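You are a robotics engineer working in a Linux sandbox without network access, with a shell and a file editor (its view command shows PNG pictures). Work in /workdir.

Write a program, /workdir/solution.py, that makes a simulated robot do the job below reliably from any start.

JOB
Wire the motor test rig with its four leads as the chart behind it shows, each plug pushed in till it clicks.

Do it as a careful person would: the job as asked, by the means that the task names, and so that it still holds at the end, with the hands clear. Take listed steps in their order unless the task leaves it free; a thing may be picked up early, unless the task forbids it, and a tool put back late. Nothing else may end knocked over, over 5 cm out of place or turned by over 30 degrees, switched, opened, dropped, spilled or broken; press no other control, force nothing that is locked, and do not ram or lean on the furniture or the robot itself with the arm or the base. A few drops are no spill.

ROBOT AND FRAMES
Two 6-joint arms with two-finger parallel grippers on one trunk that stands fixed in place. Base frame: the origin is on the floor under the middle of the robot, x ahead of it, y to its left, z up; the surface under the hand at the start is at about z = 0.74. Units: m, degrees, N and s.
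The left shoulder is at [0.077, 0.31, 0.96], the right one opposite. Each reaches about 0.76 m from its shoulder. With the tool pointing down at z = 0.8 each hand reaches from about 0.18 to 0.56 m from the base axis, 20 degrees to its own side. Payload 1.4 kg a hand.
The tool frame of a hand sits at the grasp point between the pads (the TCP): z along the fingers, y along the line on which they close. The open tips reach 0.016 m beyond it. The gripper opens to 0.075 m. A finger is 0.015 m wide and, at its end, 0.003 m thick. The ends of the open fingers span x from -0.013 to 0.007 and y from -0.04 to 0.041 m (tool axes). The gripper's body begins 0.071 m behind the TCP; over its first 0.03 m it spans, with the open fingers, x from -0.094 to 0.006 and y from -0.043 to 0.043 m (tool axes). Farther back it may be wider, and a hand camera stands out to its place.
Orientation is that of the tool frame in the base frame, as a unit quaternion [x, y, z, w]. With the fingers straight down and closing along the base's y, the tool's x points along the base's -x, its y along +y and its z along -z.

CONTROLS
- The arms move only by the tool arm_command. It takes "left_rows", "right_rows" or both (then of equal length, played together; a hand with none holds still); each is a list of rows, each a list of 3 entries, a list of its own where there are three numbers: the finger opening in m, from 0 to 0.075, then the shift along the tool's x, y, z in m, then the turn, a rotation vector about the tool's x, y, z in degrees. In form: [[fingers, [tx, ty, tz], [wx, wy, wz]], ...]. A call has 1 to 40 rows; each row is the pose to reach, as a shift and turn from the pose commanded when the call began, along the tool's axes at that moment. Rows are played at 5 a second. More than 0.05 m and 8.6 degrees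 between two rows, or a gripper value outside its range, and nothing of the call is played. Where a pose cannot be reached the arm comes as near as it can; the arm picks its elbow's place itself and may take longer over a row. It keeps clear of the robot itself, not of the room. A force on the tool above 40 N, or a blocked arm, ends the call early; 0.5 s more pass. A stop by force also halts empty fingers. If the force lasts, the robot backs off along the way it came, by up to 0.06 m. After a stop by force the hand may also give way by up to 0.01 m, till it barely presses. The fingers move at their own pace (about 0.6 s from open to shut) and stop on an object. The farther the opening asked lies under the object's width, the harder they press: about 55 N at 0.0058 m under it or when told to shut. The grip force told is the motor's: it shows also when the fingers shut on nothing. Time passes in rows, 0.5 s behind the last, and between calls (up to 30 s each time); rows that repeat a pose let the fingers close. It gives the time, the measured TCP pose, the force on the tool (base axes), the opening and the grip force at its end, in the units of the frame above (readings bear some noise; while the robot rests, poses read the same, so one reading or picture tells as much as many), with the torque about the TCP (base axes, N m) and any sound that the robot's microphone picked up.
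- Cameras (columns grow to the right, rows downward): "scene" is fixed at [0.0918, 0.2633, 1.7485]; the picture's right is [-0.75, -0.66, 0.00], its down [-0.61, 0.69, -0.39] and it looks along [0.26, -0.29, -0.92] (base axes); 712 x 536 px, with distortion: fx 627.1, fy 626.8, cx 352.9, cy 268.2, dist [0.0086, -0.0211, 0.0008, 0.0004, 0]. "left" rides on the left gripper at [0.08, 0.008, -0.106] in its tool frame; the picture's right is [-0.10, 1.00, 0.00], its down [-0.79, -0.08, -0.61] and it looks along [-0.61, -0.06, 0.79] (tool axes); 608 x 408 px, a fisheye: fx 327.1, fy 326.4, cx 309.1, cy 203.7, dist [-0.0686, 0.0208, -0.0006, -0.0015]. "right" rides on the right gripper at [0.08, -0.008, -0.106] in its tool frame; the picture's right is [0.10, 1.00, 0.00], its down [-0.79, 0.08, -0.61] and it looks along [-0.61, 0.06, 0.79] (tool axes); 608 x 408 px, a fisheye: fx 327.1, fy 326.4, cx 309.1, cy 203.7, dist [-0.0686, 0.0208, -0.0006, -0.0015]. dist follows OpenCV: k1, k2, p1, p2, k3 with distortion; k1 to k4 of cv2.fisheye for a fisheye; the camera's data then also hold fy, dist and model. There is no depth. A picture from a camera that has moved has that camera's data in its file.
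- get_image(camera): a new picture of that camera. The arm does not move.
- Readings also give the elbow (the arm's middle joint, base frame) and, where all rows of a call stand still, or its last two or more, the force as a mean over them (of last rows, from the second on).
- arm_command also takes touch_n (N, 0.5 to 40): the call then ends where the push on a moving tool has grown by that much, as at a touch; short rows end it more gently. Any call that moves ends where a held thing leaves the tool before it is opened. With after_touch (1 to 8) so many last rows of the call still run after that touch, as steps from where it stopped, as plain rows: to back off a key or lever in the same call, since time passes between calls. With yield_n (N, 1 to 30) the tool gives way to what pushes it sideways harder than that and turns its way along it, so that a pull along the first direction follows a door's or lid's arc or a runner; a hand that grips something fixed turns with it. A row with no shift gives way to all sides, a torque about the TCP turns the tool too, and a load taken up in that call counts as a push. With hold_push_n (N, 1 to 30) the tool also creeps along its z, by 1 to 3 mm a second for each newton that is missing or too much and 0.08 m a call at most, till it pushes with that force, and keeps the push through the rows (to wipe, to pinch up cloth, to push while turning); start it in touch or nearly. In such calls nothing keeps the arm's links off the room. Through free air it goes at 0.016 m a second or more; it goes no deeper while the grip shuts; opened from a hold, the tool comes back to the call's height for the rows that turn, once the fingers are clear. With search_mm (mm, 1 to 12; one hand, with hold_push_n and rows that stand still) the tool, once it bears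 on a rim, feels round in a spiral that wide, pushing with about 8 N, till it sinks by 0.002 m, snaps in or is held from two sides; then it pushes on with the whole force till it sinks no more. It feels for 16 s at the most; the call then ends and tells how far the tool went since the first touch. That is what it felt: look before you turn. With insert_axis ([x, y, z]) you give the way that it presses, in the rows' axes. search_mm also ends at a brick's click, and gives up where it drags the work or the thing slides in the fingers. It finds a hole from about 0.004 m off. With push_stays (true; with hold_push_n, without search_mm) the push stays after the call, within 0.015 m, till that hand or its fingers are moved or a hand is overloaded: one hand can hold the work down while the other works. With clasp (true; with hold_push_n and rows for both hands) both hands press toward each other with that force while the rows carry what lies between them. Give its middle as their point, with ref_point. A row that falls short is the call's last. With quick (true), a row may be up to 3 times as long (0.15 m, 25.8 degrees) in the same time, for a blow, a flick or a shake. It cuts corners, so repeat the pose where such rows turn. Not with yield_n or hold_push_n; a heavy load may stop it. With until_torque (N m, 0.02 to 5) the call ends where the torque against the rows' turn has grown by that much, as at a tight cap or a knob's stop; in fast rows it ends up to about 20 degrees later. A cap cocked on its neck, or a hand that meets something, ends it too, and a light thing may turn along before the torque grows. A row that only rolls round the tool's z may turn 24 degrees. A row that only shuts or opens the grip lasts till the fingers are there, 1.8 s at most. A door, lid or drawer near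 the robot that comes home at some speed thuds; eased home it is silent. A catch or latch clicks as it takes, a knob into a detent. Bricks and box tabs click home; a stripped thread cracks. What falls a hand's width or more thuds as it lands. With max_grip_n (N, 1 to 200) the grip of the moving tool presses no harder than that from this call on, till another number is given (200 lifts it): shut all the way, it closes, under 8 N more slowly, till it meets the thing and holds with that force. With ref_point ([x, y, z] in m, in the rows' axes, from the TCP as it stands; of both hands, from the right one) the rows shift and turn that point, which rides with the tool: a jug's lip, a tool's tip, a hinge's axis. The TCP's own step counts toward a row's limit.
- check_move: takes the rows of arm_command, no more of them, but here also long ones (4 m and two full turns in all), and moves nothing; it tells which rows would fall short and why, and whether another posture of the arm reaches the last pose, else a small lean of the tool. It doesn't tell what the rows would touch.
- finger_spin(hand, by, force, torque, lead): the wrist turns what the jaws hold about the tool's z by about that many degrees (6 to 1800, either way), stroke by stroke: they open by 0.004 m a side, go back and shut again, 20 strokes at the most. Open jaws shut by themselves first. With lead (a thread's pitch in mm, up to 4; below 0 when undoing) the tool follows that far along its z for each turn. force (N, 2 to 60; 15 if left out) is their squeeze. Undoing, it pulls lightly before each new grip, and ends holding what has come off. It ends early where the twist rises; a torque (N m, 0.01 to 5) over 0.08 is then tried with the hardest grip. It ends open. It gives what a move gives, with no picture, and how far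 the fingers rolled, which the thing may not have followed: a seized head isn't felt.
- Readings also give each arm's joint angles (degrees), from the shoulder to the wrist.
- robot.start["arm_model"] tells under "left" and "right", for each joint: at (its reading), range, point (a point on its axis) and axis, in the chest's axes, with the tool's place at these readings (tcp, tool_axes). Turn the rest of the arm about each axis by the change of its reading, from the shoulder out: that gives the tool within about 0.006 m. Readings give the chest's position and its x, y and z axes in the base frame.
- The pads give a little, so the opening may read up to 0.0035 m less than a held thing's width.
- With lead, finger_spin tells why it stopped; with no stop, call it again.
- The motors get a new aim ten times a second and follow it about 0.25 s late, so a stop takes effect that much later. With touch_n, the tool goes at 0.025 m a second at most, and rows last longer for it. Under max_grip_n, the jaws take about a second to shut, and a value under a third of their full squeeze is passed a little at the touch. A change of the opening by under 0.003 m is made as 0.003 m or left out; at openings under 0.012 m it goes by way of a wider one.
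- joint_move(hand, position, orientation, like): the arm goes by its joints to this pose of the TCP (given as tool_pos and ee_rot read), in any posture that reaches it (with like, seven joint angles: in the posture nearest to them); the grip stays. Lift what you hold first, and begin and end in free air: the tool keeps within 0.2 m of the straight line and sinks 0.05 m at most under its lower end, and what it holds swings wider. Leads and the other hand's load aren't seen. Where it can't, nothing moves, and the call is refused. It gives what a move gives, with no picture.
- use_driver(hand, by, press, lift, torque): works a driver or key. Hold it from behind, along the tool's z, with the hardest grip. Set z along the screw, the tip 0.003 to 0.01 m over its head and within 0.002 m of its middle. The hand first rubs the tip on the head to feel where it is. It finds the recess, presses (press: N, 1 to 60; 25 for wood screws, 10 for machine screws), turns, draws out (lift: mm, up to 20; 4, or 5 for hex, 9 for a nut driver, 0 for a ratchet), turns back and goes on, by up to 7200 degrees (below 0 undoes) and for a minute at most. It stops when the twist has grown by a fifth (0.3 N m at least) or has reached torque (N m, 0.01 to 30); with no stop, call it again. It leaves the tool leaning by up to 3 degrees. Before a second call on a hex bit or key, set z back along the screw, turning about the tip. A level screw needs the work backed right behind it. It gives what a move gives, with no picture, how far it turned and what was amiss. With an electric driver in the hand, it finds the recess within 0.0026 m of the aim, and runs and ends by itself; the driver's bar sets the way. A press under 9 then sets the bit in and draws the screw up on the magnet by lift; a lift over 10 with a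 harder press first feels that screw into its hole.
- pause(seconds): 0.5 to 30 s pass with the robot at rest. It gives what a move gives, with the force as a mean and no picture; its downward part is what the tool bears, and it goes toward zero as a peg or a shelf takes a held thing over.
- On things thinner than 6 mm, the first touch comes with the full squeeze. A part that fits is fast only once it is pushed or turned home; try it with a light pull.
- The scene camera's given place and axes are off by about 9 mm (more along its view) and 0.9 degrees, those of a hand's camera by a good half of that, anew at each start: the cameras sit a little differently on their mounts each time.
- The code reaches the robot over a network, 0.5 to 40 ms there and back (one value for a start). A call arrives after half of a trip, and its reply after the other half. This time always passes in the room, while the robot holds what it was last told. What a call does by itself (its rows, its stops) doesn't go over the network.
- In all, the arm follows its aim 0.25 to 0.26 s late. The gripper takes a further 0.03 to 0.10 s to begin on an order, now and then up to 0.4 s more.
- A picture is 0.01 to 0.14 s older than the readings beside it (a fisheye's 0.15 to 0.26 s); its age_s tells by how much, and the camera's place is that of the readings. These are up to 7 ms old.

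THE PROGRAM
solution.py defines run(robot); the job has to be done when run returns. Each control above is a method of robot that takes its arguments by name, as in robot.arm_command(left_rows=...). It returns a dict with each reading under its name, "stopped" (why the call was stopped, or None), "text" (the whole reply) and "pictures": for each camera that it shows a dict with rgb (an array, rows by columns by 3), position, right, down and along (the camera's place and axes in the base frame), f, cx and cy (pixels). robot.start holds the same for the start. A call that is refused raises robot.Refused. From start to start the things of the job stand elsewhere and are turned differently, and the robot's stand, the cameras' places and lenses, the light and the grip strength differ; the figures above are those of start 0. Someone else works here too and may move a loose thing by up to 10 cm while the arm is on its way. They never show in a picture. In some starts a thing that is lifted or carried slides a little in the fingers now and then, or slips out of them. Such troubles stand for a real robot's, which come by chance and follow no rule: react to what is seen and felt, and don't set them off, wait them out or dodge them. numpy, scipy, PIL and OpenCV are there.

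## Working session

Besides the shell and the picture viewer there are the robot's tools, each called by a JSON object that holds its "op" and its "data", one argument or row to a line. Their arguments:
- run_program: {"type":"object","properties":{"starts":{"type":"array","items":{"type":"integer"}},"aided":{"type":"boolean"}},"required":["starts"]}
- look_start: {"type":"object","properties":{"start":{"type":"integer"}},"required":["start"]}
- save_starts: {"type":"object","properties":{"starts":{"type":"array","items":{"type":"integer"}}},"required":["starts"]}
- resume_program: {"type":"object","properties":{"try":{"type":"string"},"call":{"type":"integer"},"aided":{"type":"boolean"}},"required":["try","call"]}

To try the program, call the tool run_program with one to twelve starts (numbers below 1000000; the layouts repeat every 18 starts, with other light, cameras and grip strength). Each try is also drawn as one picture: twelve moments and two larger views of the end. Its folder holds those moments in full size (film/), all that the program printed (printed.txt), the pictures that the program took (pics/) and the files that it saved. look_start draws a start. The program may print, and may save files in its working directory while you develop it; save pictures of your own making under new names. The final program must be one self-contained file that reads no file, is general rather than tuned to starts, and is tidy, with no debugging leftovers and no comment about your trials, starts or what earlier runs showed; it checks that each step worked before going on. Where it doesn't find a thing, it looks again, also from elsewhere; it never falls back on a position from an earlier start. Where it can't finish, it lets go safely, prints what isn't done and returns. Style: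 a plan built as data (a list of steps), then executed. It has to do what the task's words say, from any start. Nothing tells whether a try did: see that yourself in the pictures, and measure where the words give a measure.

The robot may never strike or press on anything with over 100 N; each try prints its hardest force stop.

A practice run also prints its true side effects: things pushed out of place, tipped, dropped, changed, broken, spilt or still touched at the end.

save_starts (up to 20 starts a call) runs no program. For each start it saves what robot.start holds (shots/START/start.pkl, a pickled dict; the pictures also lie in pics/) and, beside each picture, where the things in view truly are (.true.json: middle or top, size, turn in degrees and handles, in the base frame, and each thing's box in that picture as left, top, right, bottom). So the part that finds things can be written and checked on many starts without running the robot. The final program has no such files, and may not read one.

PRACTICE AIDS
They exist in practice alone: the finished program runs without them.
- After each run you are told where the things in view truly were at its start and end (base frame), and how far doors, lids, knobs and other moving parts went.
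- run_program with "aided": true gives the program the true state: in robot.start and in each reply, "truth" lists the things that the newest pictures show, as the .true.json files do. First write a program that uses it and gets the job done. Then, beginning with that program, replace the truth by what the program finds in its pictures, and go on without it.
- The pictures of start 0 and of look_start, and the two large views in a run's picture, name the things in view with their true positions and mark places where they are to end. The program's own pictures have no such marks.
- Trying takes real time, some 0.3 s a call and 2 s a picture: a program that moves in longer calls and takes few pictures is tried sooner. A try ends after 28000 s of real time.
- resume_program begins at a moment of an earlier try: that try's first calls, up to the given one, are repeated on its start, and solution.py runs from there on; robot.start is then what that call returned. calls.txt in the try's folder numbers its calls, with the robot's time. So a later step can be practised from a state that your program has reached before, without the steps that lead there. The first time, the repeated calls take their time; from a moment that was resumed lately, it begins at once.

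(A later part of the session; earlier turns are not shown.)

```bash
sed -n 850,1190p /workdir/solution.py
```

```text
                break
            angles = np.clip(angles + step / max(1, np.abs(step).max() / 15), low, high)
        return angles, False


# Where the rig is first looked for, and how far off joints (degrees), rig and camera mount (radians, metres) may be.
BENCH = np.array([0.50, -0.02, 0.74])
DOUBTS = np.r_[1.5, 1.5, 1.5, 2.0, 2.0, 2.0, np.radians([0.3, 0.3, 1.5]), 0.03, 0.05, 0.004,
               np.radians([0.35, 0.35, 0.35]), 0.005, 0.005, 0.005]
STIFFNESS = np.radians([80, 80, 80, 10, 10, 10])  # N m a degree
EASY_POSTURE = np.array([-20.0, 35, 100, 30, 90, 0])
# How near to its ends a joint may go at all, and how near before that is awkward.
JOINT_STOPS, JOINT_MARGINS = np.array([2, 2, 8, 1.5, 2, 1.5]), np.array([4, 4, 12, 3, 4, 3])


class Friction:
    """How far each joint rests from its command: `centre - band` after turning forward, else `centre + band`."""

    def __init__(self):
        self.values = np.c_[np.zeros(6), [0.35, 1.4, 1.1, 0.8, 0.7, 0.85]]
        self.cover = np.array([np.diag([doubt, doubt]) ** 2 for doubt in (0.1, 0.4, 0.3, 0.2, 0.15, 0.15)])

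    def lead(self, ways):
        """How far the command has to run ahead of joints that turn these ways."""
        return ways * self.values[:, 1] - self.values[:, 0]

    def learn(self, travel, ways, lead, sliding):
        drift = np.minimum(0.04 * np.sqrt(travel) + 0.03, 0.3) * np.array([0.3, 1, 1, 0.5, 0.4, 0.4])
        self.cover += drift[:, None, None] ** 2 * np.diag([0.3, 1.0])
        surprise = lead - self.lead(ways)
        for j in np.flatnonzero(sliding | (ways * surprise > 0)):
            slopes = np.array([-1.0, ways[j]])
            gain = self.cover[j] @ slopes / (slopes @ self.cover[j] @ slopes + 0.02 ** 2)
            self.values[j] += gain * surprise[j]
            self.cover[j] -= np.outer(gain, slopes @ self.cover[j])
        self.values[:, 1] = np.clip(self.values[:, 1], 0.1, 3.0)

    def reset_centre(self, doubt):
        self.values[:, 0] = 0
        self.cover = np.array([np.diag([doubt, 0.25]) ** 2] * 6)


class Setback(Exception):
    """Something didn't go as planned; the step is begun again from a new look."""


class Arm:
    """One arm with its camera. Poses are true ones in the rig frame, as far as the pictures have taught them.

    `errors` holds what is being learnt: the joints' offsets, the rig's place, the camera's place on the hand, and
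    the place of the plug that the hand is about to take.
    """

    def __init__(self, robot, side, heard):
        self.robot, self.side, self.heard, self.outward = robot, side, heard, 1 if side == "left" else -1
        start = robot.start
        self.chain = Chain(start["arm_model"][side], pose(np.array(start["chest axes"]).T, start["chest position"]))
        self.read(start)
        self.command, self.grip, self.seen_at = self.angles, min(self.opening, 0.075), self.angles
        self.friction, self.adrift = Friction(), True
        view = View(start["pictures"][side])
        self.nominal_mount = inverse(self.chain.forward(self.angles)[0]) @ view.reported
        self.errors, self.cover = np.zeros(24), block_diag(np.diag(DOUBTS ** 2), LYING_DOUBT)
        self.watched, self.knows_rig = np.eye(4), False
        self.find_fingers(view)

    def read(self, reply):
        tool = pose(Rotation.from_quat(reply[self.side + "_ee_rot"]).as_matrix(), reply[self.side + "_tool_pos"])
        self.angles = self.chain.solve(tool, np.array(reply[self.side + "_joint angles"])[self.chain.moving])[0]
        self.opening = reply[self.side + "_opening"]
        self.listen(reply)

    def listen(self, reply):
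        self.heard.update(re.findall("[a-z]+", str(reply.get("heard") or "")))

    # ---- where things are

    def rig(self, errors):
        return nudged(pose(None, BENCH), errors[6:12])

    def tool_for(self, errors):
        return inverse(self.rig(errors)) @ self.chain.forward(self.angles + errors[:6])[0]

    def mount_for(self, errors):
        return nudged(self.nominal_mount, errors[12:18])

    def camera_for(self, errors):
        return self.tool_for(errors) @ self.mount_for(errors)

    def plug_for(self, errors):
        return nudged(self.watched, errors[18:])

    @property
    def tool(self):
        return self.tool_for(self.errors)

    @property
    def mount(self):
        return self.mount_for(self.errors)

    def angles_for(self, goal, near):
        return self.chain.solve(self.rig(self.errors) @ goal, near + self.errors[:6], JOINT_STOPS)[0] - self.errors[:6]

    def strain(self, goal):
        """How awkward a pose is for this arm: 0 with room to spare, 1 or more where it is out of reach."""
        angles, reached = self.chain.solve(self.rig(self.errors) @ goal, EASY_POSTURE * [self.outward, 1, 1, 1, 1, 1])
        room = np.minimum(angles - self.chain.limits[:, 0], self.chain.limits[:, 1] - angles)
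        tight = max((1 - room / JOINT_MARGINS).max(), -self.chain.body_room(angles) / 0.012)
        return float(np.exp(tight)) if reached else np.inf

    # ---- looking

    def learn(self, predict, measure):
        """Correct the errors by a pose that `measure(guess, covariance)` finds; it gives None where it finds none."""
        guess = predict(self.errors)
        slopes = np.array([difference(predict(self.errors + probe), guess) / 1e-4 for probe in 1e-4 * np.eye(24)]).T
        before = slopes @ self.cover @ slopes.T
        found = measure(guess, before)
        if found is None:
            return False
        gain = self.cover @ slopes.T @ np.linalg.inv(before)
        self.errors = self.errors + gain @ difference(found[0], guess)
        for _ in range(2):
            self.errors += gain @ difference(found[0], predict(self.errors))
        self.cover = self.cover - gain @ (before - found[1]) @ gain.T
        return True

    def find_fingers(self, view):
        def measure(guess, cover):
            mount, rest, share = find_mount(view, guess, cover, self.opening)
            return (mount, rest) if share > 0.45 else None
        return self.learn(self.mount_for, measure)

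    def find_rig(self, view):
        def measure(guess, cover):
            if np.trace(cover[3:, 3:]) < 0.015 ** 2:
                camera, rest, view.marks = fine_camera(view, guess, cover, guess)
            if len(view.marks) < 5:
                camera, rest, view.marks = fine_camera(view, guess, cover, rough_camera(view, guess, cover))
            return (camera, rest) if len(view.marks) >= 3 else None
        return self.learn(self.camera_for, measure)

    def watch(self, place, doubt):
        self.watched, self.errors[18:] = place, 0
        self.cover = block_diag(self.cover[:18, :18], doubt)

    def find_plug(self, view, kind, least):
        """Find the watched plug again. Seen from several heights it is placed in space, and it steadies the hand."""
        def measure(guess, cover):
            rough = rough_plug(view, np.eye(4), kind, guess, cover + spread(3, 0.002))
            place, rest, share = fine_plug(view, np.eye(4), kind, guess, cover, rough)
            return (place, rest) if share > least else None
        self.cover[18:, 18:] += spread(0.7, 0.0003)
        return self.learn(lambda errors: inverse(self.camera_for(errors)) @ self.plug_for(errors), measure)

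    def look(self, fingers=False):
        """Take a picture and work out where it was taken from."""
        reply = self.robot.get_image(camera=self.side)
        self.listen(reply)
        view = View(reply["pictures"][self.side])
        self.cover[:6, :6] += np.diag(0.04 ** 2 + 0.06 ** 2 * np.minimum(np.abs(self.angles - self.seen_at), 30))
        self.seen_at = self.angles
        if fingers:
            self.find_fingers(view)
        view.free &= ~hand_mask(view, self.mount, self.opening)
        self.find_rig(view)
        view.pose = self.camera_for(self.errors)
        return view

    def forget_rig(self):
        self.errors[:12] = 0
        self.cover = block_diag(np.diag(DOUBTS[:12] ** 2), self.cover[12:, 12:])

    # ---- moving

    def rows_between(self, last, command):
        """Joint commands that lead from one to the other in steps short enough for a row."""
        step = difference(self.chain.forward(command)[0], self.chain.forward(last)[0])
        if np.linalg.norm(step[3:]) < 0.048 and np.degrees(np.linalg.norm(step[:3])) < 8.3:
            return [command]
        middle = (last + command) / 2
        return self.rows_between(last, middle) + self.rows_between(middle, command)

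    def send(self, commands):
        """Play joint commands as rows. Gives None if they ran to their end, else the reply that says otherwise."""
        steps = [step for pair in zip([self.command] + commands, commands) for step in self.rows_between(*pair)]
        for first in range(0, len(steps), 40):
            origin = inverse(self.chain.forward(self.command)[0])
            shifts = [origin @ self.chain.forward(step)[0] for step in steps[first:first + 40]]
            turns = [Rotation.from_matrix(shift[:3, :3]).as_rotvec(degrees=True) for shift in shifts]
            rows = [[self.grip, shift[:3, 3].tolist(), vector.tolist()] for shift, vector in zip(shifts, turns)]
            try:
                reply = self.robot.arm_command(**{self.side + "_rows": rows})
            except self.robot.Refused as refusal:
                raise Setback(f"a move was refused: {refusal}") from refusal
            self.read(reply)
            if reply["stopped"] or "out of reach" in reply["text"]:
                self.command, self.adrift = self.angles, True
                self.friction.reset_centre(1.0)
                return reply
            self.command = steps[first:first + 40][-1]
        return None

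    def anchor(self):
        """Rows build on the last command, which is known only roughly after a stop; a move by joints sets it afresh."""
        tool = self.chain.forward(self.command)[0]
        like = np.zeros(7)
        like[self.chain.moving] = self.command
        try:
            self.read(self.robot.joint_move(hand=self.side, position=tool[:3, 3].tolist(), like=like.tolist(),
                                            orientation=Rotation.from_matrix(tool[:3, :3]).as_quat().tolist()))
        except self.robot.Refused:
            return
        self.adrift = False
        self.friction.reset_centre(0.15)

    def play(self, track, rest=3, daring=1.0, free=True):
        """Take the joints along this track, with the command leading them as their friction asks."""
        start = self.angles
        lead, ways, turned_at, commands = self.command - start, np.zeros(6), start, []
        for before, after in zip([start] + track, track):
            new_ways = np.where(np.abs(after - before) > 0.02, np.sign(after - before), ways)
            turned_at, ways = np.where(new_ways != ways, before, turned_at), new_ways
            wanted = self.friction.lead(ways)
            lead = np.where(ways != 0, wanted - (1 - daring) * np.clip(wanted - lead, -2, 2) / 2, lead)
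            commands.append(after + lead)
        amiss = self.send(commands + commands[-1:] * rest)
        if amiss and amiss["stopped"]:
            raise Setback(f"the {self.side} arm was stopped")
        if free and not amiss:
            self.friction.learn(np.abs(self.angles - start), ways, self.command - self.angles,
                                ways * (self.angles - turned_at) > 0.1)

    def follow(self, goals, pace=0.03, **manner):
        """Move straight through these poses at `pace` metres a row."""
        track, here = [self.angles], self.tool
        for goal in goals:
            step = difference(goal, here)
            count = int(max(np.linalg.norm(step[3:]) / pace, np.degrees(np.linalg.norm(step[:3])) / 6)) + 1
            for part in np.arange(1, count + 1) / count:
                track.append(self.angles_for(nudged(here, part * step), track[-1]))
            here = goal
        self.play(track[1:], **manner)

    def travel(self, goal, level, pace=0.03):
        """Rise to this level, cross over and come down to the goal."""
        up, over = (shifted(place, z=max(0, level - place[2, 3])) for place in (self.tool, goal))
        self.follow([up, up, over, over, goal], pace)
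        if self.adrift and goal[2, 3] > 0.2:
            self.anchor()
        self.settle(goal, 0.02)
        if distance(self.tool, goal) > 0.03:
            raise Setback(f"the {self.side} hand didn't get where it was sent")

    def settle(self, goal, within):
        """Top up a move through free air till the hand rests at the goal or gets no nearer."""
        gap = np.inf
        while within < distance(self.tool, goal) < 0.8 * gap:
            gap = distance(self.tool, goal)
            self.follow([goal], rest=2, daring=0.85)

    def dab(self, goal, free=False):
        """Draw back and creep forward to the goal, every joint arriving from one side so that it rests exactly."""
        end = self.angles_for(goal, self.angles)
        begin = self.angles_for(shifted(goal, x=-0.012), end)
        run_up = np.where(end >= begin, 1, -1) * np.maximum(0, 0.5 - np.abs(end - begin) / 2)
        clear = self.angles_for(shifted(self.tool, x=-0.006), self.angles)
        creep = [begin + (end - begin) * part - run_up * max(0, 1 - 2 * part) for part in np.linspace(0, 1, 9)]
        self.play([clear, clear, creep[0]] + creep, rest=1, free=free)

    def pressing(self, goal, point, force):
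        """The command under which the soft joints rest at the goal while `point` (tool axes) exerts this force."""
        angles = self.angles_for(goal, self.angles)
        ways = np.clip((self.angles_for(shifted(goal, x=0.002 * np.sign(force[0])), angles) - angles) / 0.05, -1, 1)
        tool, slopes = self.chain.forward(angles + self.errors[:6])
        push = self.rig(self.errors)[:3, :3] @ force
        torques = np.degrees(slopes).T @ np.r_[np.cross(tool[:3, :3] @ point, push), push]
        return angles + self.friction.lead(ways) + torques / STIFFNESS

    def push(self, goal, point, force):
        """Exert this force for a moment, and ease off again."""
        force = np.array(force, float)
        light, firm = self.pressing(goal, point, force / abs(force[0])), self.pressing(goal, point, force)
        self.send(list(np.linspace(light, firm, int(abs(force[0]) / 5) + 2)) + [firm, firm, light, light])

    def fingers(self, opening):
        self.grip = opening
        self.send([self.command] * 4)


# ---------------------------------------------------------------- the table

CELL = 0.002
CORNER = np.array([-0.34, -0.34])
GRID = CORNER + CELL * np.stack(np.mgrid[:170, :340], axis=-1)

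HANGING_HEIGHT = 0.02
PAIRINGS = [((0, 1), (2, 3)), ((0, 2), (1, 3)), ((0, 3), (1, 2))]

# What the hand keeps clear of, as ranges of x, y and z: the rig, its base, and whatever stands to the right of it.
FIXTURES = [((0.0, 0.2), (right, left), (0, top)) for left, right, top, _, _ in MODULES] + [
    ((-0.006, 0.2), (-0.262, 0.262), (0, 0.012)), ((0.025, 0.2), (-0.262, 0.262), (0, 0.13)),
    ((-0.24, 0.1), (-0.6, -0.308), (0, 0.02)), ((-0.24, 0.1), (-0.6, -0.318), (0, 0.062))]


def socket_pose(socket):
    return pose(None, (0, SOCKETS[socket], SOCKET_HEIGHT))


def cells(points):
    index = np.clip(np.rint((points[..., :2] - CORNER) / CELL).astype(int), 0, np.array(GRID.shape[:2]) - 1)
    return index[..., 0], index[..., 1]


def clearances(blocked):
    """For each cell, how far away the nearest blocked one is."""
    return CELL * np.minimum(cv2.distanceTransform((~blocked).astype(np.uint8), cv2.DIST_L2, 5), 50)


@dataclass(eq=False)
class Plug:
    """One end of a lead. It is `fresh` if it has been seen since the last thing was moved."""
    kind: Kind
    lead: str
    pose: np.ndarray = None
    doubt: np.ndarray = None
    fresh: bool = False

    def update(self, place, doubt):
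        """Note where the plug is seen. Half hidden it may seem turned end for end; it isn't if it lies where it did."""
        middle = (-self.kind.body[0] / 2, 0, 0)
        if self.pose is None or self.pose[:3, 0] @ place[:3, 0] > -0.9 or np.linalg.norm(
                apply(place, middle) - apply(self.pose, middle)) > 0.015:
            self.pose, self.doubt = place, doubt
        self.fresh = True

    def footprint(self):
        local = apply(inverse(self.pose), np.dstack([GRID, np.zeros(GRID.shape[:2])]))
        along, width = local[..., 0], np.where(local[..., 0] > 0, self.kind.nose[1], self.kind.body[1])
        return (along > -self.kind.body[0]) & (along < self.kind.nose[0]) & (np.abs(local[..., 1]) < width / 2)
```

```bash
sed -n 1190,1570p /workdir/solution.py
```

```text
class Table:
    """What is known of the loose plugs, the cords and the sockets that have been filled."""

    def __init__(self, leads, chart):
        self.plugs, self.chart = [Plug(kind, lead) for lead, kind in leads.items() for _ in range(2)], chart
        self.views = []  # the pictures from above since the last thing was moved
        self.seated = {}  # the plug in each socket
        self.cords = {kind: np.zeros(GRID.shape[:2], bool) for kind in KINDS}

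    def seat(self, plug, socket):
        self.plugs = [other for other in self.plugs if other is not plug]
        self.seated[socket], plug.pose = plug, socket_pose(socket)

    def unseat(self, socket):
        self.plugs.append(self.seated.pop(socket))

    def other_end(self, plug):
        return next(other for other in [*self.plugs, *self.seated.values()]
                    if other.lead == plug.lead and other is not plug)

    def entangled(self, plug):
        """Whether this plug's lead lies loose, with its cord over or under that of another loose lead."""
        band = clearances(self.cords[plug.kind]) < 0.0055
        parts = cv2.connectedComponents(band.astype(np.uint8))[1]
        tail = apply(plug.pose, np.outer(np.arange(-0.09, -0.035, 0.005), (1, 0, 0)))
        own = band & np.isin(parts, parts[cells(tail)])
        return self.other_end(plug) in self.plugs and any(
            (own & self.cords[other.kind]).sum() > 8 for other in self.plugs if other.kind is not plug.kind)

    def disturbed(self):
        self.views = []
        for plug in self.plugs:
            plug.fresh = False

    def region(self, view, level, nearest):
        """The part of a picture that shows this level before the rig, up to x = `nearest`, without the seated plugs."""
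        floor = view.on_level(np.mgrid[:view.width, :view.height].T, level).reshape(view.height, view.width, 3)
        region = (view.free & (floor[..., 0] < nearest) & (floor[..., 0] > -0.33) & (np.abs(floor[..., 1]) < 0.31)
                  & (np.abs(floor[..., 1] - view.pose[1, 3]) < 0.25))
        for plug in self.seated.values():
            region &= ~silhouette(view, plug_parts(plug.kind), plug.pose, 3)
        return region

    def find_hanging(self, plug):
        """Look for a plug that a cord holds up in the air."""
        hits = []
        for view in self.views:
            region = self.region(view, HANGING_HEIGHT, 0.0)
            for other in self.plugs:
                if other.kind is plug.kind and other.lead != plug.lead:
                    region &= ~silhouette(view, plug_parts(other.kind), other.pose, 5)
            hits += find_plugs(view, plug.kind, region, HANGING_HEIGHT)
        if hits:
            plug.update(*max(hits, key=lambda hit: hit[0])[1:])

    def take_in(self, view):
        """Bring plugs and cords up to date from a picture taken from above."""
        self.views = self.views[-8:] + [view]
        region = self.region(view, 0.005, -0.008)
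        inner = cv2.erode(region.astype(np.uint8), np.ones((7, 7))) > 0
        bodies = np.zeros(region.shape, bool)
        for kind in KINDS:
            known = [plug for plug in self.plugs if plug.kind is kind]
            found = [hit[1:] for hit in find_plugs(view, kind, region)] if known else []
            self.match(known, [hit for hit in found if shows_whole(view, inner, kind, hit[0])],
                       lambda place: shows_whole(view, inner, kind, place))
            for place, _ in found:
                bodies |= silhouette(view, plug_parts(kind)[0 if kind.round else 2:], place, 2)
        pixels = view.project(np.dstack([GRID, np.full(GRID.shape[:2], 0.003)]))
        seen = view.shows(pixels) & (sample(region.astype(np.float32), pixels) > 0.9)
        for kind in KINDS:
            self.cords[kind][seen] = sample(cord_likeness(view, kind) * ~bodies, pixels)[seen] > 0.4

    @staticmethod
    def match(known, found, in_sight):
        """Give each pose that was found to the plug that it most likely belongs to."""
        def cost(plug, place):
            if plug.pose is None:
                return 0.02 ** 2
            gap = distance(plug.pose, place)
            return gap ** 2 + (0 if gap < 0.02 or in_sight(plug.pose) else 0.1 ** 2)

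        costs = np.array([[cost(plug, place) for place, _ in found] for plug in known]).reshape(len(known), len(found))
        for row, column in zip(*linear_sum_assignment(costs + 1e-6 * np.arange(len(found)))):
            known[row].update(*found[column])

    def pair_up(self, kind):
        """Sort the four plugs of two leads of one colour into pairs by their cords; tells whether that is sure."""
        plugs = [plug for plug in [*self.plugs, *self.seated.values()] if plug.kind is kind]
        if len(plugs) < 4:
            return True
        links = np.zeros((4, 4))
        for view in self.views:
            shown = [i for i, plug in enumerate(plugs) if (plug.fresh or plug not in self.plugs)
                     and view.shows(view.project(apply(plug.pose, (-0.04, 0, 0))))]
            for count, i in enumerate(shown[:-1], 1):
                links[i, shown[count:]] += cord_links(view, kind, plugs[i].pose, [plugs[j].pose for j in shown[count:]])
        scores = [links[a] + links[b] + 7 * (plugs[a[0]].lead == plugs[a[1]].lead) for a, b in PAIRINGS]
        self.name_leads([[plugs[i] for i in pair] for pair in PAIRINGS[np.argmax(scores)]])
        return np.diff(np.sort(scores))[-1] > 12

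    def name_leads(self, pairs):
        """Name two like leads after the sockets they are in already; failing that, the left one first."""
        def merit(order):
            in_place = sum(self.seated.get(socket) in pair for lead, pair in zip(leads, order)
                           for socket in self.chart[lead])
            return in_place, sum(plug.pose[1, 3] for plug in order[0])

        leads = [lead for lead in self.chart if any(plug.lead == lead for pair in pairs for plug in pair)]
        for lead, (a, b) in zip(leads, max(pairs, pairs[::-1], key=merit)):
            a.lead = b.lead = lead

    def in_doubt(self, kind):
        """Whether a loose plug of the one lead may be taken for the other end of a lead that is begun."""
        loose = [plug.lead for plug in self.plugs if plug.kind is kind]
        return len(set(loose)) > 1 and len(loose) < 4 and not self.pair_up(kind)

    def misplaced(self):
        return [socket for socket, plug in self.seated.items() if socket not in self.chart[plug.lead]]


def shows_whole(view, region, kind, place):
    """Whether both ends of a plug's body lie in this region of the picture."""
    pixels = view.project(apply(place, [[(0, 0, 0), (-kind.body[0], 0, 0)]]))
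    return bool((view.shows(pixels) & (sample(region.astype(np.float32), pixels) > 0.5)).all())


# ---------------------------------------------------------------- choosing how to take a plug

@dataclass(frozen=True)
class Hold:
    """A way to take a lying plug: the hand's lean, its place along the plug, and whether it faces the cord.

    Fingers that come down turned by `skew` turn the plug with them as they shut.
    """
    pitch: float
    along: float
    price: float
    backward: bool = False
    skew: float = 0.0

    @property
    def on_body(self):
        return self.along > -0.03

    def width(self, kind):
        return kind.body[1] if self.on_body else 0.008

    def tool(self, kind, place, aside=0.0):
        """The tool at a plug in this place: upright, and with its fingertips no lower than the plug's underside."""
        lean, dip = np.radians(self.pitch), np.clip(np.degrees(-place[2, 0]), -5, 10)
        middle = apply(place, (self.along, 0, 0))
        middle[2] = max(middle[2] - kind.body[2] / 2, -0.0008)
        height = 0.0014 + FINGER[0][0] * np.cos(lean) + FINGER_BACK * np.sin(lean)
        return (pose(turn("yz", (dip, heading_of(place))), middle)
                @ hand_pose((0, aside, height), self.pitch, 180 * self.backward + self.skew))

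    def enclosed(self, kind, place, opening, aside, cord_at):
        """How much of a cord that runs beside the plug lies inside the open fingers: 0 none of it, 1 all of it."""
        widths = [0.0]
        for side in (1, -1) if self.on_body else ():
            inner, outer = kind.body[1] / 2 + 0.001, opening / 2 + side * aside
            gap = [[(self.along + x, side * y, 0.003 - kind.body[2] / 2) for y in np.linspace(inner, outer, 8)]
                   for x in (-0.008, -0.004, 0.0, 0.002)]
            widths.append((outer - inner) * cord_at(apply(place, gap)).mean(axis=1).min())
        return min(max(widths) / 0.003, 1.0)


PLUGGING_HOLDS = [Hold(38, -0.0238, 0.0), Hold(44, -0.0245, 0.05), Hold(32, -0.0228, 0.08),
                  Hold(38, -0.0238, 0.3, skew=13), Hold(38, -0.0238, 0.3, skew=-13)]
CARRYING_HOLDS = [Hold(25, -0.020, 0.0), Hold(0, -0.015, 0.02), Hold(0, -0.013, 0.06, True),
                  Hold(25, -0.044, 0.15), Hold(0, -0.043, 0.15), Hold(0, -0.038, 0.2, True),
                  Hold(25, -0.07, 0.6), Hold(25, -0.1, 0.9)]
# How much wider than the plug the fingers open, and how far off its middle they come down.
STRADDLES = [(0.020, 0), (0.013, 0), (0.008, 0), (0.014, 0.0035), (0.014, -0.0035)]
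NEARLY_SHUT = 0.004
HANGING_REACH = 0.2
CAMERA_HOUSING = ((0.062, 0.108), (-0.026, 0.026), (-0.135, -0.092))
# Where a springy cord lets a plug lie still beside the lead's other end: how far aside, behind and turned away.
RESTING = [(0.14, 0.075, 43), (0.155, 0.087, 50), (0.17, 0.098, 56), (0.185, 0.11, 62), (0.2, 0.12, 68)]
BRUSH, DETOUR, CROSSING, RETRY, HOPELESS = 0.15, 0.9, 1.0, 0.4, 3.5


@dataclass
class Grasp:
    plug: Plug
    arm: Arm
    hold: Hold
    aside: float
    opening: float
    cost: float
    socket: str = None  # the socket that the plug goes straight into
    target: np.ndarray = None  # or else the place where it is laid down
    entry: float = None  # how far to the left the fingers come down shut, if they have to brush a cord aside
    in_loop: bool = False  # whether the plug lies inside the loop of a finished lead
    dangle: bool = False  # whether its lead is lifted till it hangs free
    wary: bool = False  # whether the fingers stay open if a cord lies between them

    def tool(self, place):
        return self.hold.tool(self.plug.kind, place, self.aside)


@lru_cache(None)
def hand_points(opening, whole=True):
    """Points along the edges of the fingers and, for the whole hand, of their rail and the camera; in tool axes."""
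    parts = gripper(opening) + [block(*CAMERA_HOUSING)] if whole else gripper(opening)[:-1]
    return np.concatenate([np.linspace(a, b, 7) for part in parts for a, b in part.ends])


def risk(clearance):
    return np.exp(-clearance / 0.002)


class Surroundings:
    """The room round one plug: to other plugs, to cords that lie or hang, and to all that stands higher."""

    def __init__(self, table, plug):
        self.kind, nothing = plug.kind, [np.zeros(GRID.shape[:2], bool)]
        others = [other.footprint() for other in table.plugs if other is not plug and other.pose is not None]
        self.plugs = clearances(np.any(others + nothing, axis=0))
        self.cords = clearances(np.any([table.cords[other.kind] for other in table.plugs] + nothing, axis=0))
        self.strands = np.array([SOCKETS[socket] for socket, other in table.seated.items() if other is not plug])
        self.loops = [(SOCKETS[a], SOCKETS[b]) for a, b in product(table.seated, repeat=2)
                      if SOCKETS[a] < SOCKETS[b] and table.seated[a].lead == table.seated[b].lead]
        self.boxes = np.array(FIXTURES + [((-length, 0), (y - half, y + half), (0, SOCKET_HEIGHT + 0.006))
                                          for y in self.strands for length, half in ((0.03, 0.011), (0.042, 0.004))])

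    def headroom(self, points):
        return np.maximum(self.boxes[..., 0] - points[:, None], points[:, None] - self.boxes[..., 1]).max(-1).min()

    def strand_room(self, points):
        """How near the lower ones of these points come to the cords that hang straight out from the filled sockets."""
        low = points[(points[:, 2] < SOCKET_HEIGHT + 0.004) & (points[:, 0] > -HANGING_REACH)]
        return np.abs(low[:, 1, None] - self.strands).min(initial=0.1)

    def in_loop(self, place):
        return any(right < apply(place, (-0.02, 0, 0))[1] < left for right, left in self.loops)

    def needs_brush(self, tool, opening):
        fingers = np.concatenate([hand_points(round(opening * part, 4), False) for part in (1, 0.5, 0)])
        return self.strand_room(apply(tool, fingers)) < 0.008

    def grasp_risk(self, place, hold, extra, aside):
        """The risk of fingers that come down like this hitting something, or of a cord getting between them."""
        tool = hold.tool(self.kind, place, aside)
        points = apply(tool, hand_points(round(hold.width(self.kind) + extra, 4)))
        low = points[points[:, 2] < tool[2, 3] - 0.005]
        local = apply(inverse(place), low)
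        inside = 0.006 if hold.on_body else 0.009
        swept = [apply(place, local * (1, part, 1))[np.abs(local[:, 1] * part) > inside] for part in (1, 0.75, 0.5)]
        cords = self.cords[cells(np.concatenate(swept))].min(initial=1.0)
        play = extra / 2 - abs(aside) - 0.012 * abs(np.sin(np.radians(hold.skew)))
        enclosed = hold.enclosed(self.kind, place, hold.width(self.kind) + extra, aside,
                                 lambda points: self.cords[cells(points)] == 0)
        return (risk(play) + risk(self.plugs[cells(low)].min()) + 0.4 * risk(cords) + enclosed
                + 2 * risk(self.headroom(points) - 0.001) + BRUSH * risk(self.strand_room(points)))

    def best_straddle(self, place, hold):
        cost, extra, aside = min((self.grasp_risk(place, hold, *straddle), *straddle) for straddle in STRADDLES)
        return cost + hold.price, hold.width(self.kind) + extra, aside

    def best_entry(self, grasp):
        """Where shut fingers can come down between the hanging cords; None if none is in the open fingers' way."""
        tool = grasp.tool(grasp.plug.pose)

        def cost(aside):
            points = apply(shifted(tool, y=aside, z=0.013), hand_points(NEARLY_SHUT, False))
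            outside = not self.strands.min() < tool[1, 3] + aside < self.strands.max()
            return (4 * abs(aside) + np.exp(-self.strand_room(points) / 0.012) + 0.35 * outside
                    + 2 * risk(self.headroom(points)))

        return min(np.arange(-0.06, 0.061, 0.004), key=cost) if self.needs_brush(tool, grasp.opening) else None

    def crowding(self, place):
        patch = np.array([(x, y, 0) for x in np.arange(-0.036, 0.013, 0.004) for y in np.arange(-0.02, 0.021, 0.004)])
        index = cells(apply(place, patch))
        return risk(self.plugs[index].min()) + risk(self.cords[index]).mean() ** 0.5


def plugging_grasps(arms, around, plug, place, socket):
    """The ways to take a plug that lies at `place` such that the same arm can put it into the socket."""
    for hold in PLUGGING_HOLDS:
        cost, opening, aside = around.best_straddle(place, hold)
        for arm in arms:
            strains = [arm.strain(hold.tool(plug.kind, place)),
                       arm.strain(replace(hold, skew=0).tool(plug.kind, socket_pose(socket)))]
            if max(strains) < 1:
                yield Grasp(plug, arm, hold, aside, opening, cost + sum(strains), socket=socket)


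def resting_places(plug, other_end):
    """Poses on the table in which a plug stays when it is let go, and what speaks against each."""
    level = pose(turn("z", heading_of(other_end.pose)), other_end.pose[:3, 3] * (1, 1, 0))
    natural = np.sign(apply(inverse(level), plug.pose[:3, 3])[1])
    for (aside, behind, away), side, slack in product(RESTING, (1, -1), (0, -0.015, 0.015)):
        place = level @ pose(turn("z", side * away), (slack - behind, side * aside, plug.kind.body[2] / 2))
        if -0.26 < place[0, 3] < -0.05 and abs(place[1, 3]) < 0.26:
            yield place, CROSSING * (side != natural) + 5 * abs(slack)


def handy_spots(arms, around, plug, other_end, socket):
    """Places to lay a plug so that it can be taken for its socket, each with its cost; the best first."""
    spots = []
    for place, cost in resting_places(plug, other_end):
        onward = min((grasp.cost for grasp in plugging_grasps(arms, around, plug, place, socket)), default=np.inf)
        spots.append((cost + onward + around.crowding(place) + distance(place, plug.pose), place))
    return sorted(spots, key=lambda spot: spot[0])


def carrying_grasps(arms, around, plug, spots):
    """The ways to take a plug and lay it on the best of these spots that the hand can reach."""
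    for hold, arm in product(CARRYING_HOLDS, arms):
        strain = arm.strain(hold.tool(plug.kind, plug.pose))
        if strain < 1:
            cost, opening, aside = around.best_straddle(plug.pose, hold)
            for onward, place in spots:
                if arm.strain(hold.tool(plug.kind, place)) < 0.5:
                    yield Grasp(plug, arm, hold, aside, opening, DETOUR + cost + strain + 0.5 * onward, target=place)
                    break


def choose_grasp(arms, table, plugs, socket, failed):
    """The best way to bring one of these plugs to the socket, or at least nearer to it.

    Of two loose ends the one nearer to the socket leads the way, so that the other trails without the cord looping.
    That doesn't matter for a lead that is lifted till it hangs free, as one is whose cord crosses another.
    """
    def behind(plug):
        other_end = table.other_end(plug)
        return other_end in table.plugs and (
            abs(plug.pose[1, 3] - SOCKETS[socket]) > abs(other_end.pose[1, 3] - SOCKETS[socket]) + 0.02)

    def price(grasp):
        return grasp.cost + CROSSING * behind(grasp.plug) * (0.3 if entangled[grasp.plug] else 1) + RETRY * sum(
            (plug is grasp.plug) * (1 + (hold == grasp.hold)) / 2 for plug, hold in failed
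            if (hold in PLUGGING_HOLDS) == (grasp.target is None))

    rooms = {plug: Surroundings(table, plug) for plug in plugs}
    entangled = {plug: table.entangled(plug) for plug in plugs}
    grasps = [grasp for plug in plugs for grasp in plugging_grasps(arms, rooms[plug], plug, plug.pose, socket)]
    if min(map(price, grasps), default=np.inf) > DETOUR:
        for plug, around in rooms.items():
            spots = handy_spots(arms, around, plug, table.other_end(plug), socket)
            grasps += carrying_grasps(arms, around, plug, spots)
    grasp = min((grasp for grasp in grasps if grasp.cost < HOPELESS), key=price, default=None)
    if grasp is not None:
        grasp.entry, grasp.in_loop = rooms[grasp.plug].best_entry(grasp), rooms[grasp.plug].in_loop(grasp.plug.pose)
        grasp.dangle, grasp.wary = entangled[grasp.plug] or behind(grasp.plug), len(failed) < 2
    return grasp


def fallback_place(table, grasp, place):
    """Where to lay down a plug that is held at `place`: where it lay before, unless its whole lead has come along."""
    plug, around = grasp.plug, Surroundings(table, grasp.plug)
    if plug.pose[0, 3] < -0.01 and (distance(place, plug.pose) < 0.15 or table.other_end(plug) not in table.plugs):
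        return plug.pose
    spots = [lying(plug.kind, x, place[1, 3] + aside, 0)
             for x, aside in product(np.arange(-0.12, -0.05, 0.02), np.arange(-0.03, 0.031, 0.01))]
    return min(spots, key=lambda spot: around.crowding(spot) + distance(spot, place)
               + min(grasp.arm.strain(grasp.tool(spot)), 2))


def room_making_move(plugs, middle):
    """The next plug and place that bring the left of these two plugs onto the line y = `middle`, well forward.

    None if it is there already, or far enough away.
    """
    def sleeve(plug):
        return apply(plug.pose, (-0.03, 0, 0)) - (0, middle, 0)

    if len(plugs) < 2:
        return None
    right, left = sorted(plugs, key=lambda plug: sleeve(plug)[1])
    if abs(sleeve(left)[1]) > 0.08 or abs(sleeve(left)[1]) < 0.008 and sleeve(left)[0] > -0.125:
        return None
    plug, aside = (right, -0.058) if sleeve(right)[1] > -0.047 else (left, 0.0)
    place = pose(turn("z", 0.6 * heading_of(plug.pose)), (np.clip(sleeve(plug)[0], -0.112, -0.1), middle + aside, 0))
    return plug, place @ pose(None, (0.03, 0, plug.kind.body[2] / 2))
```

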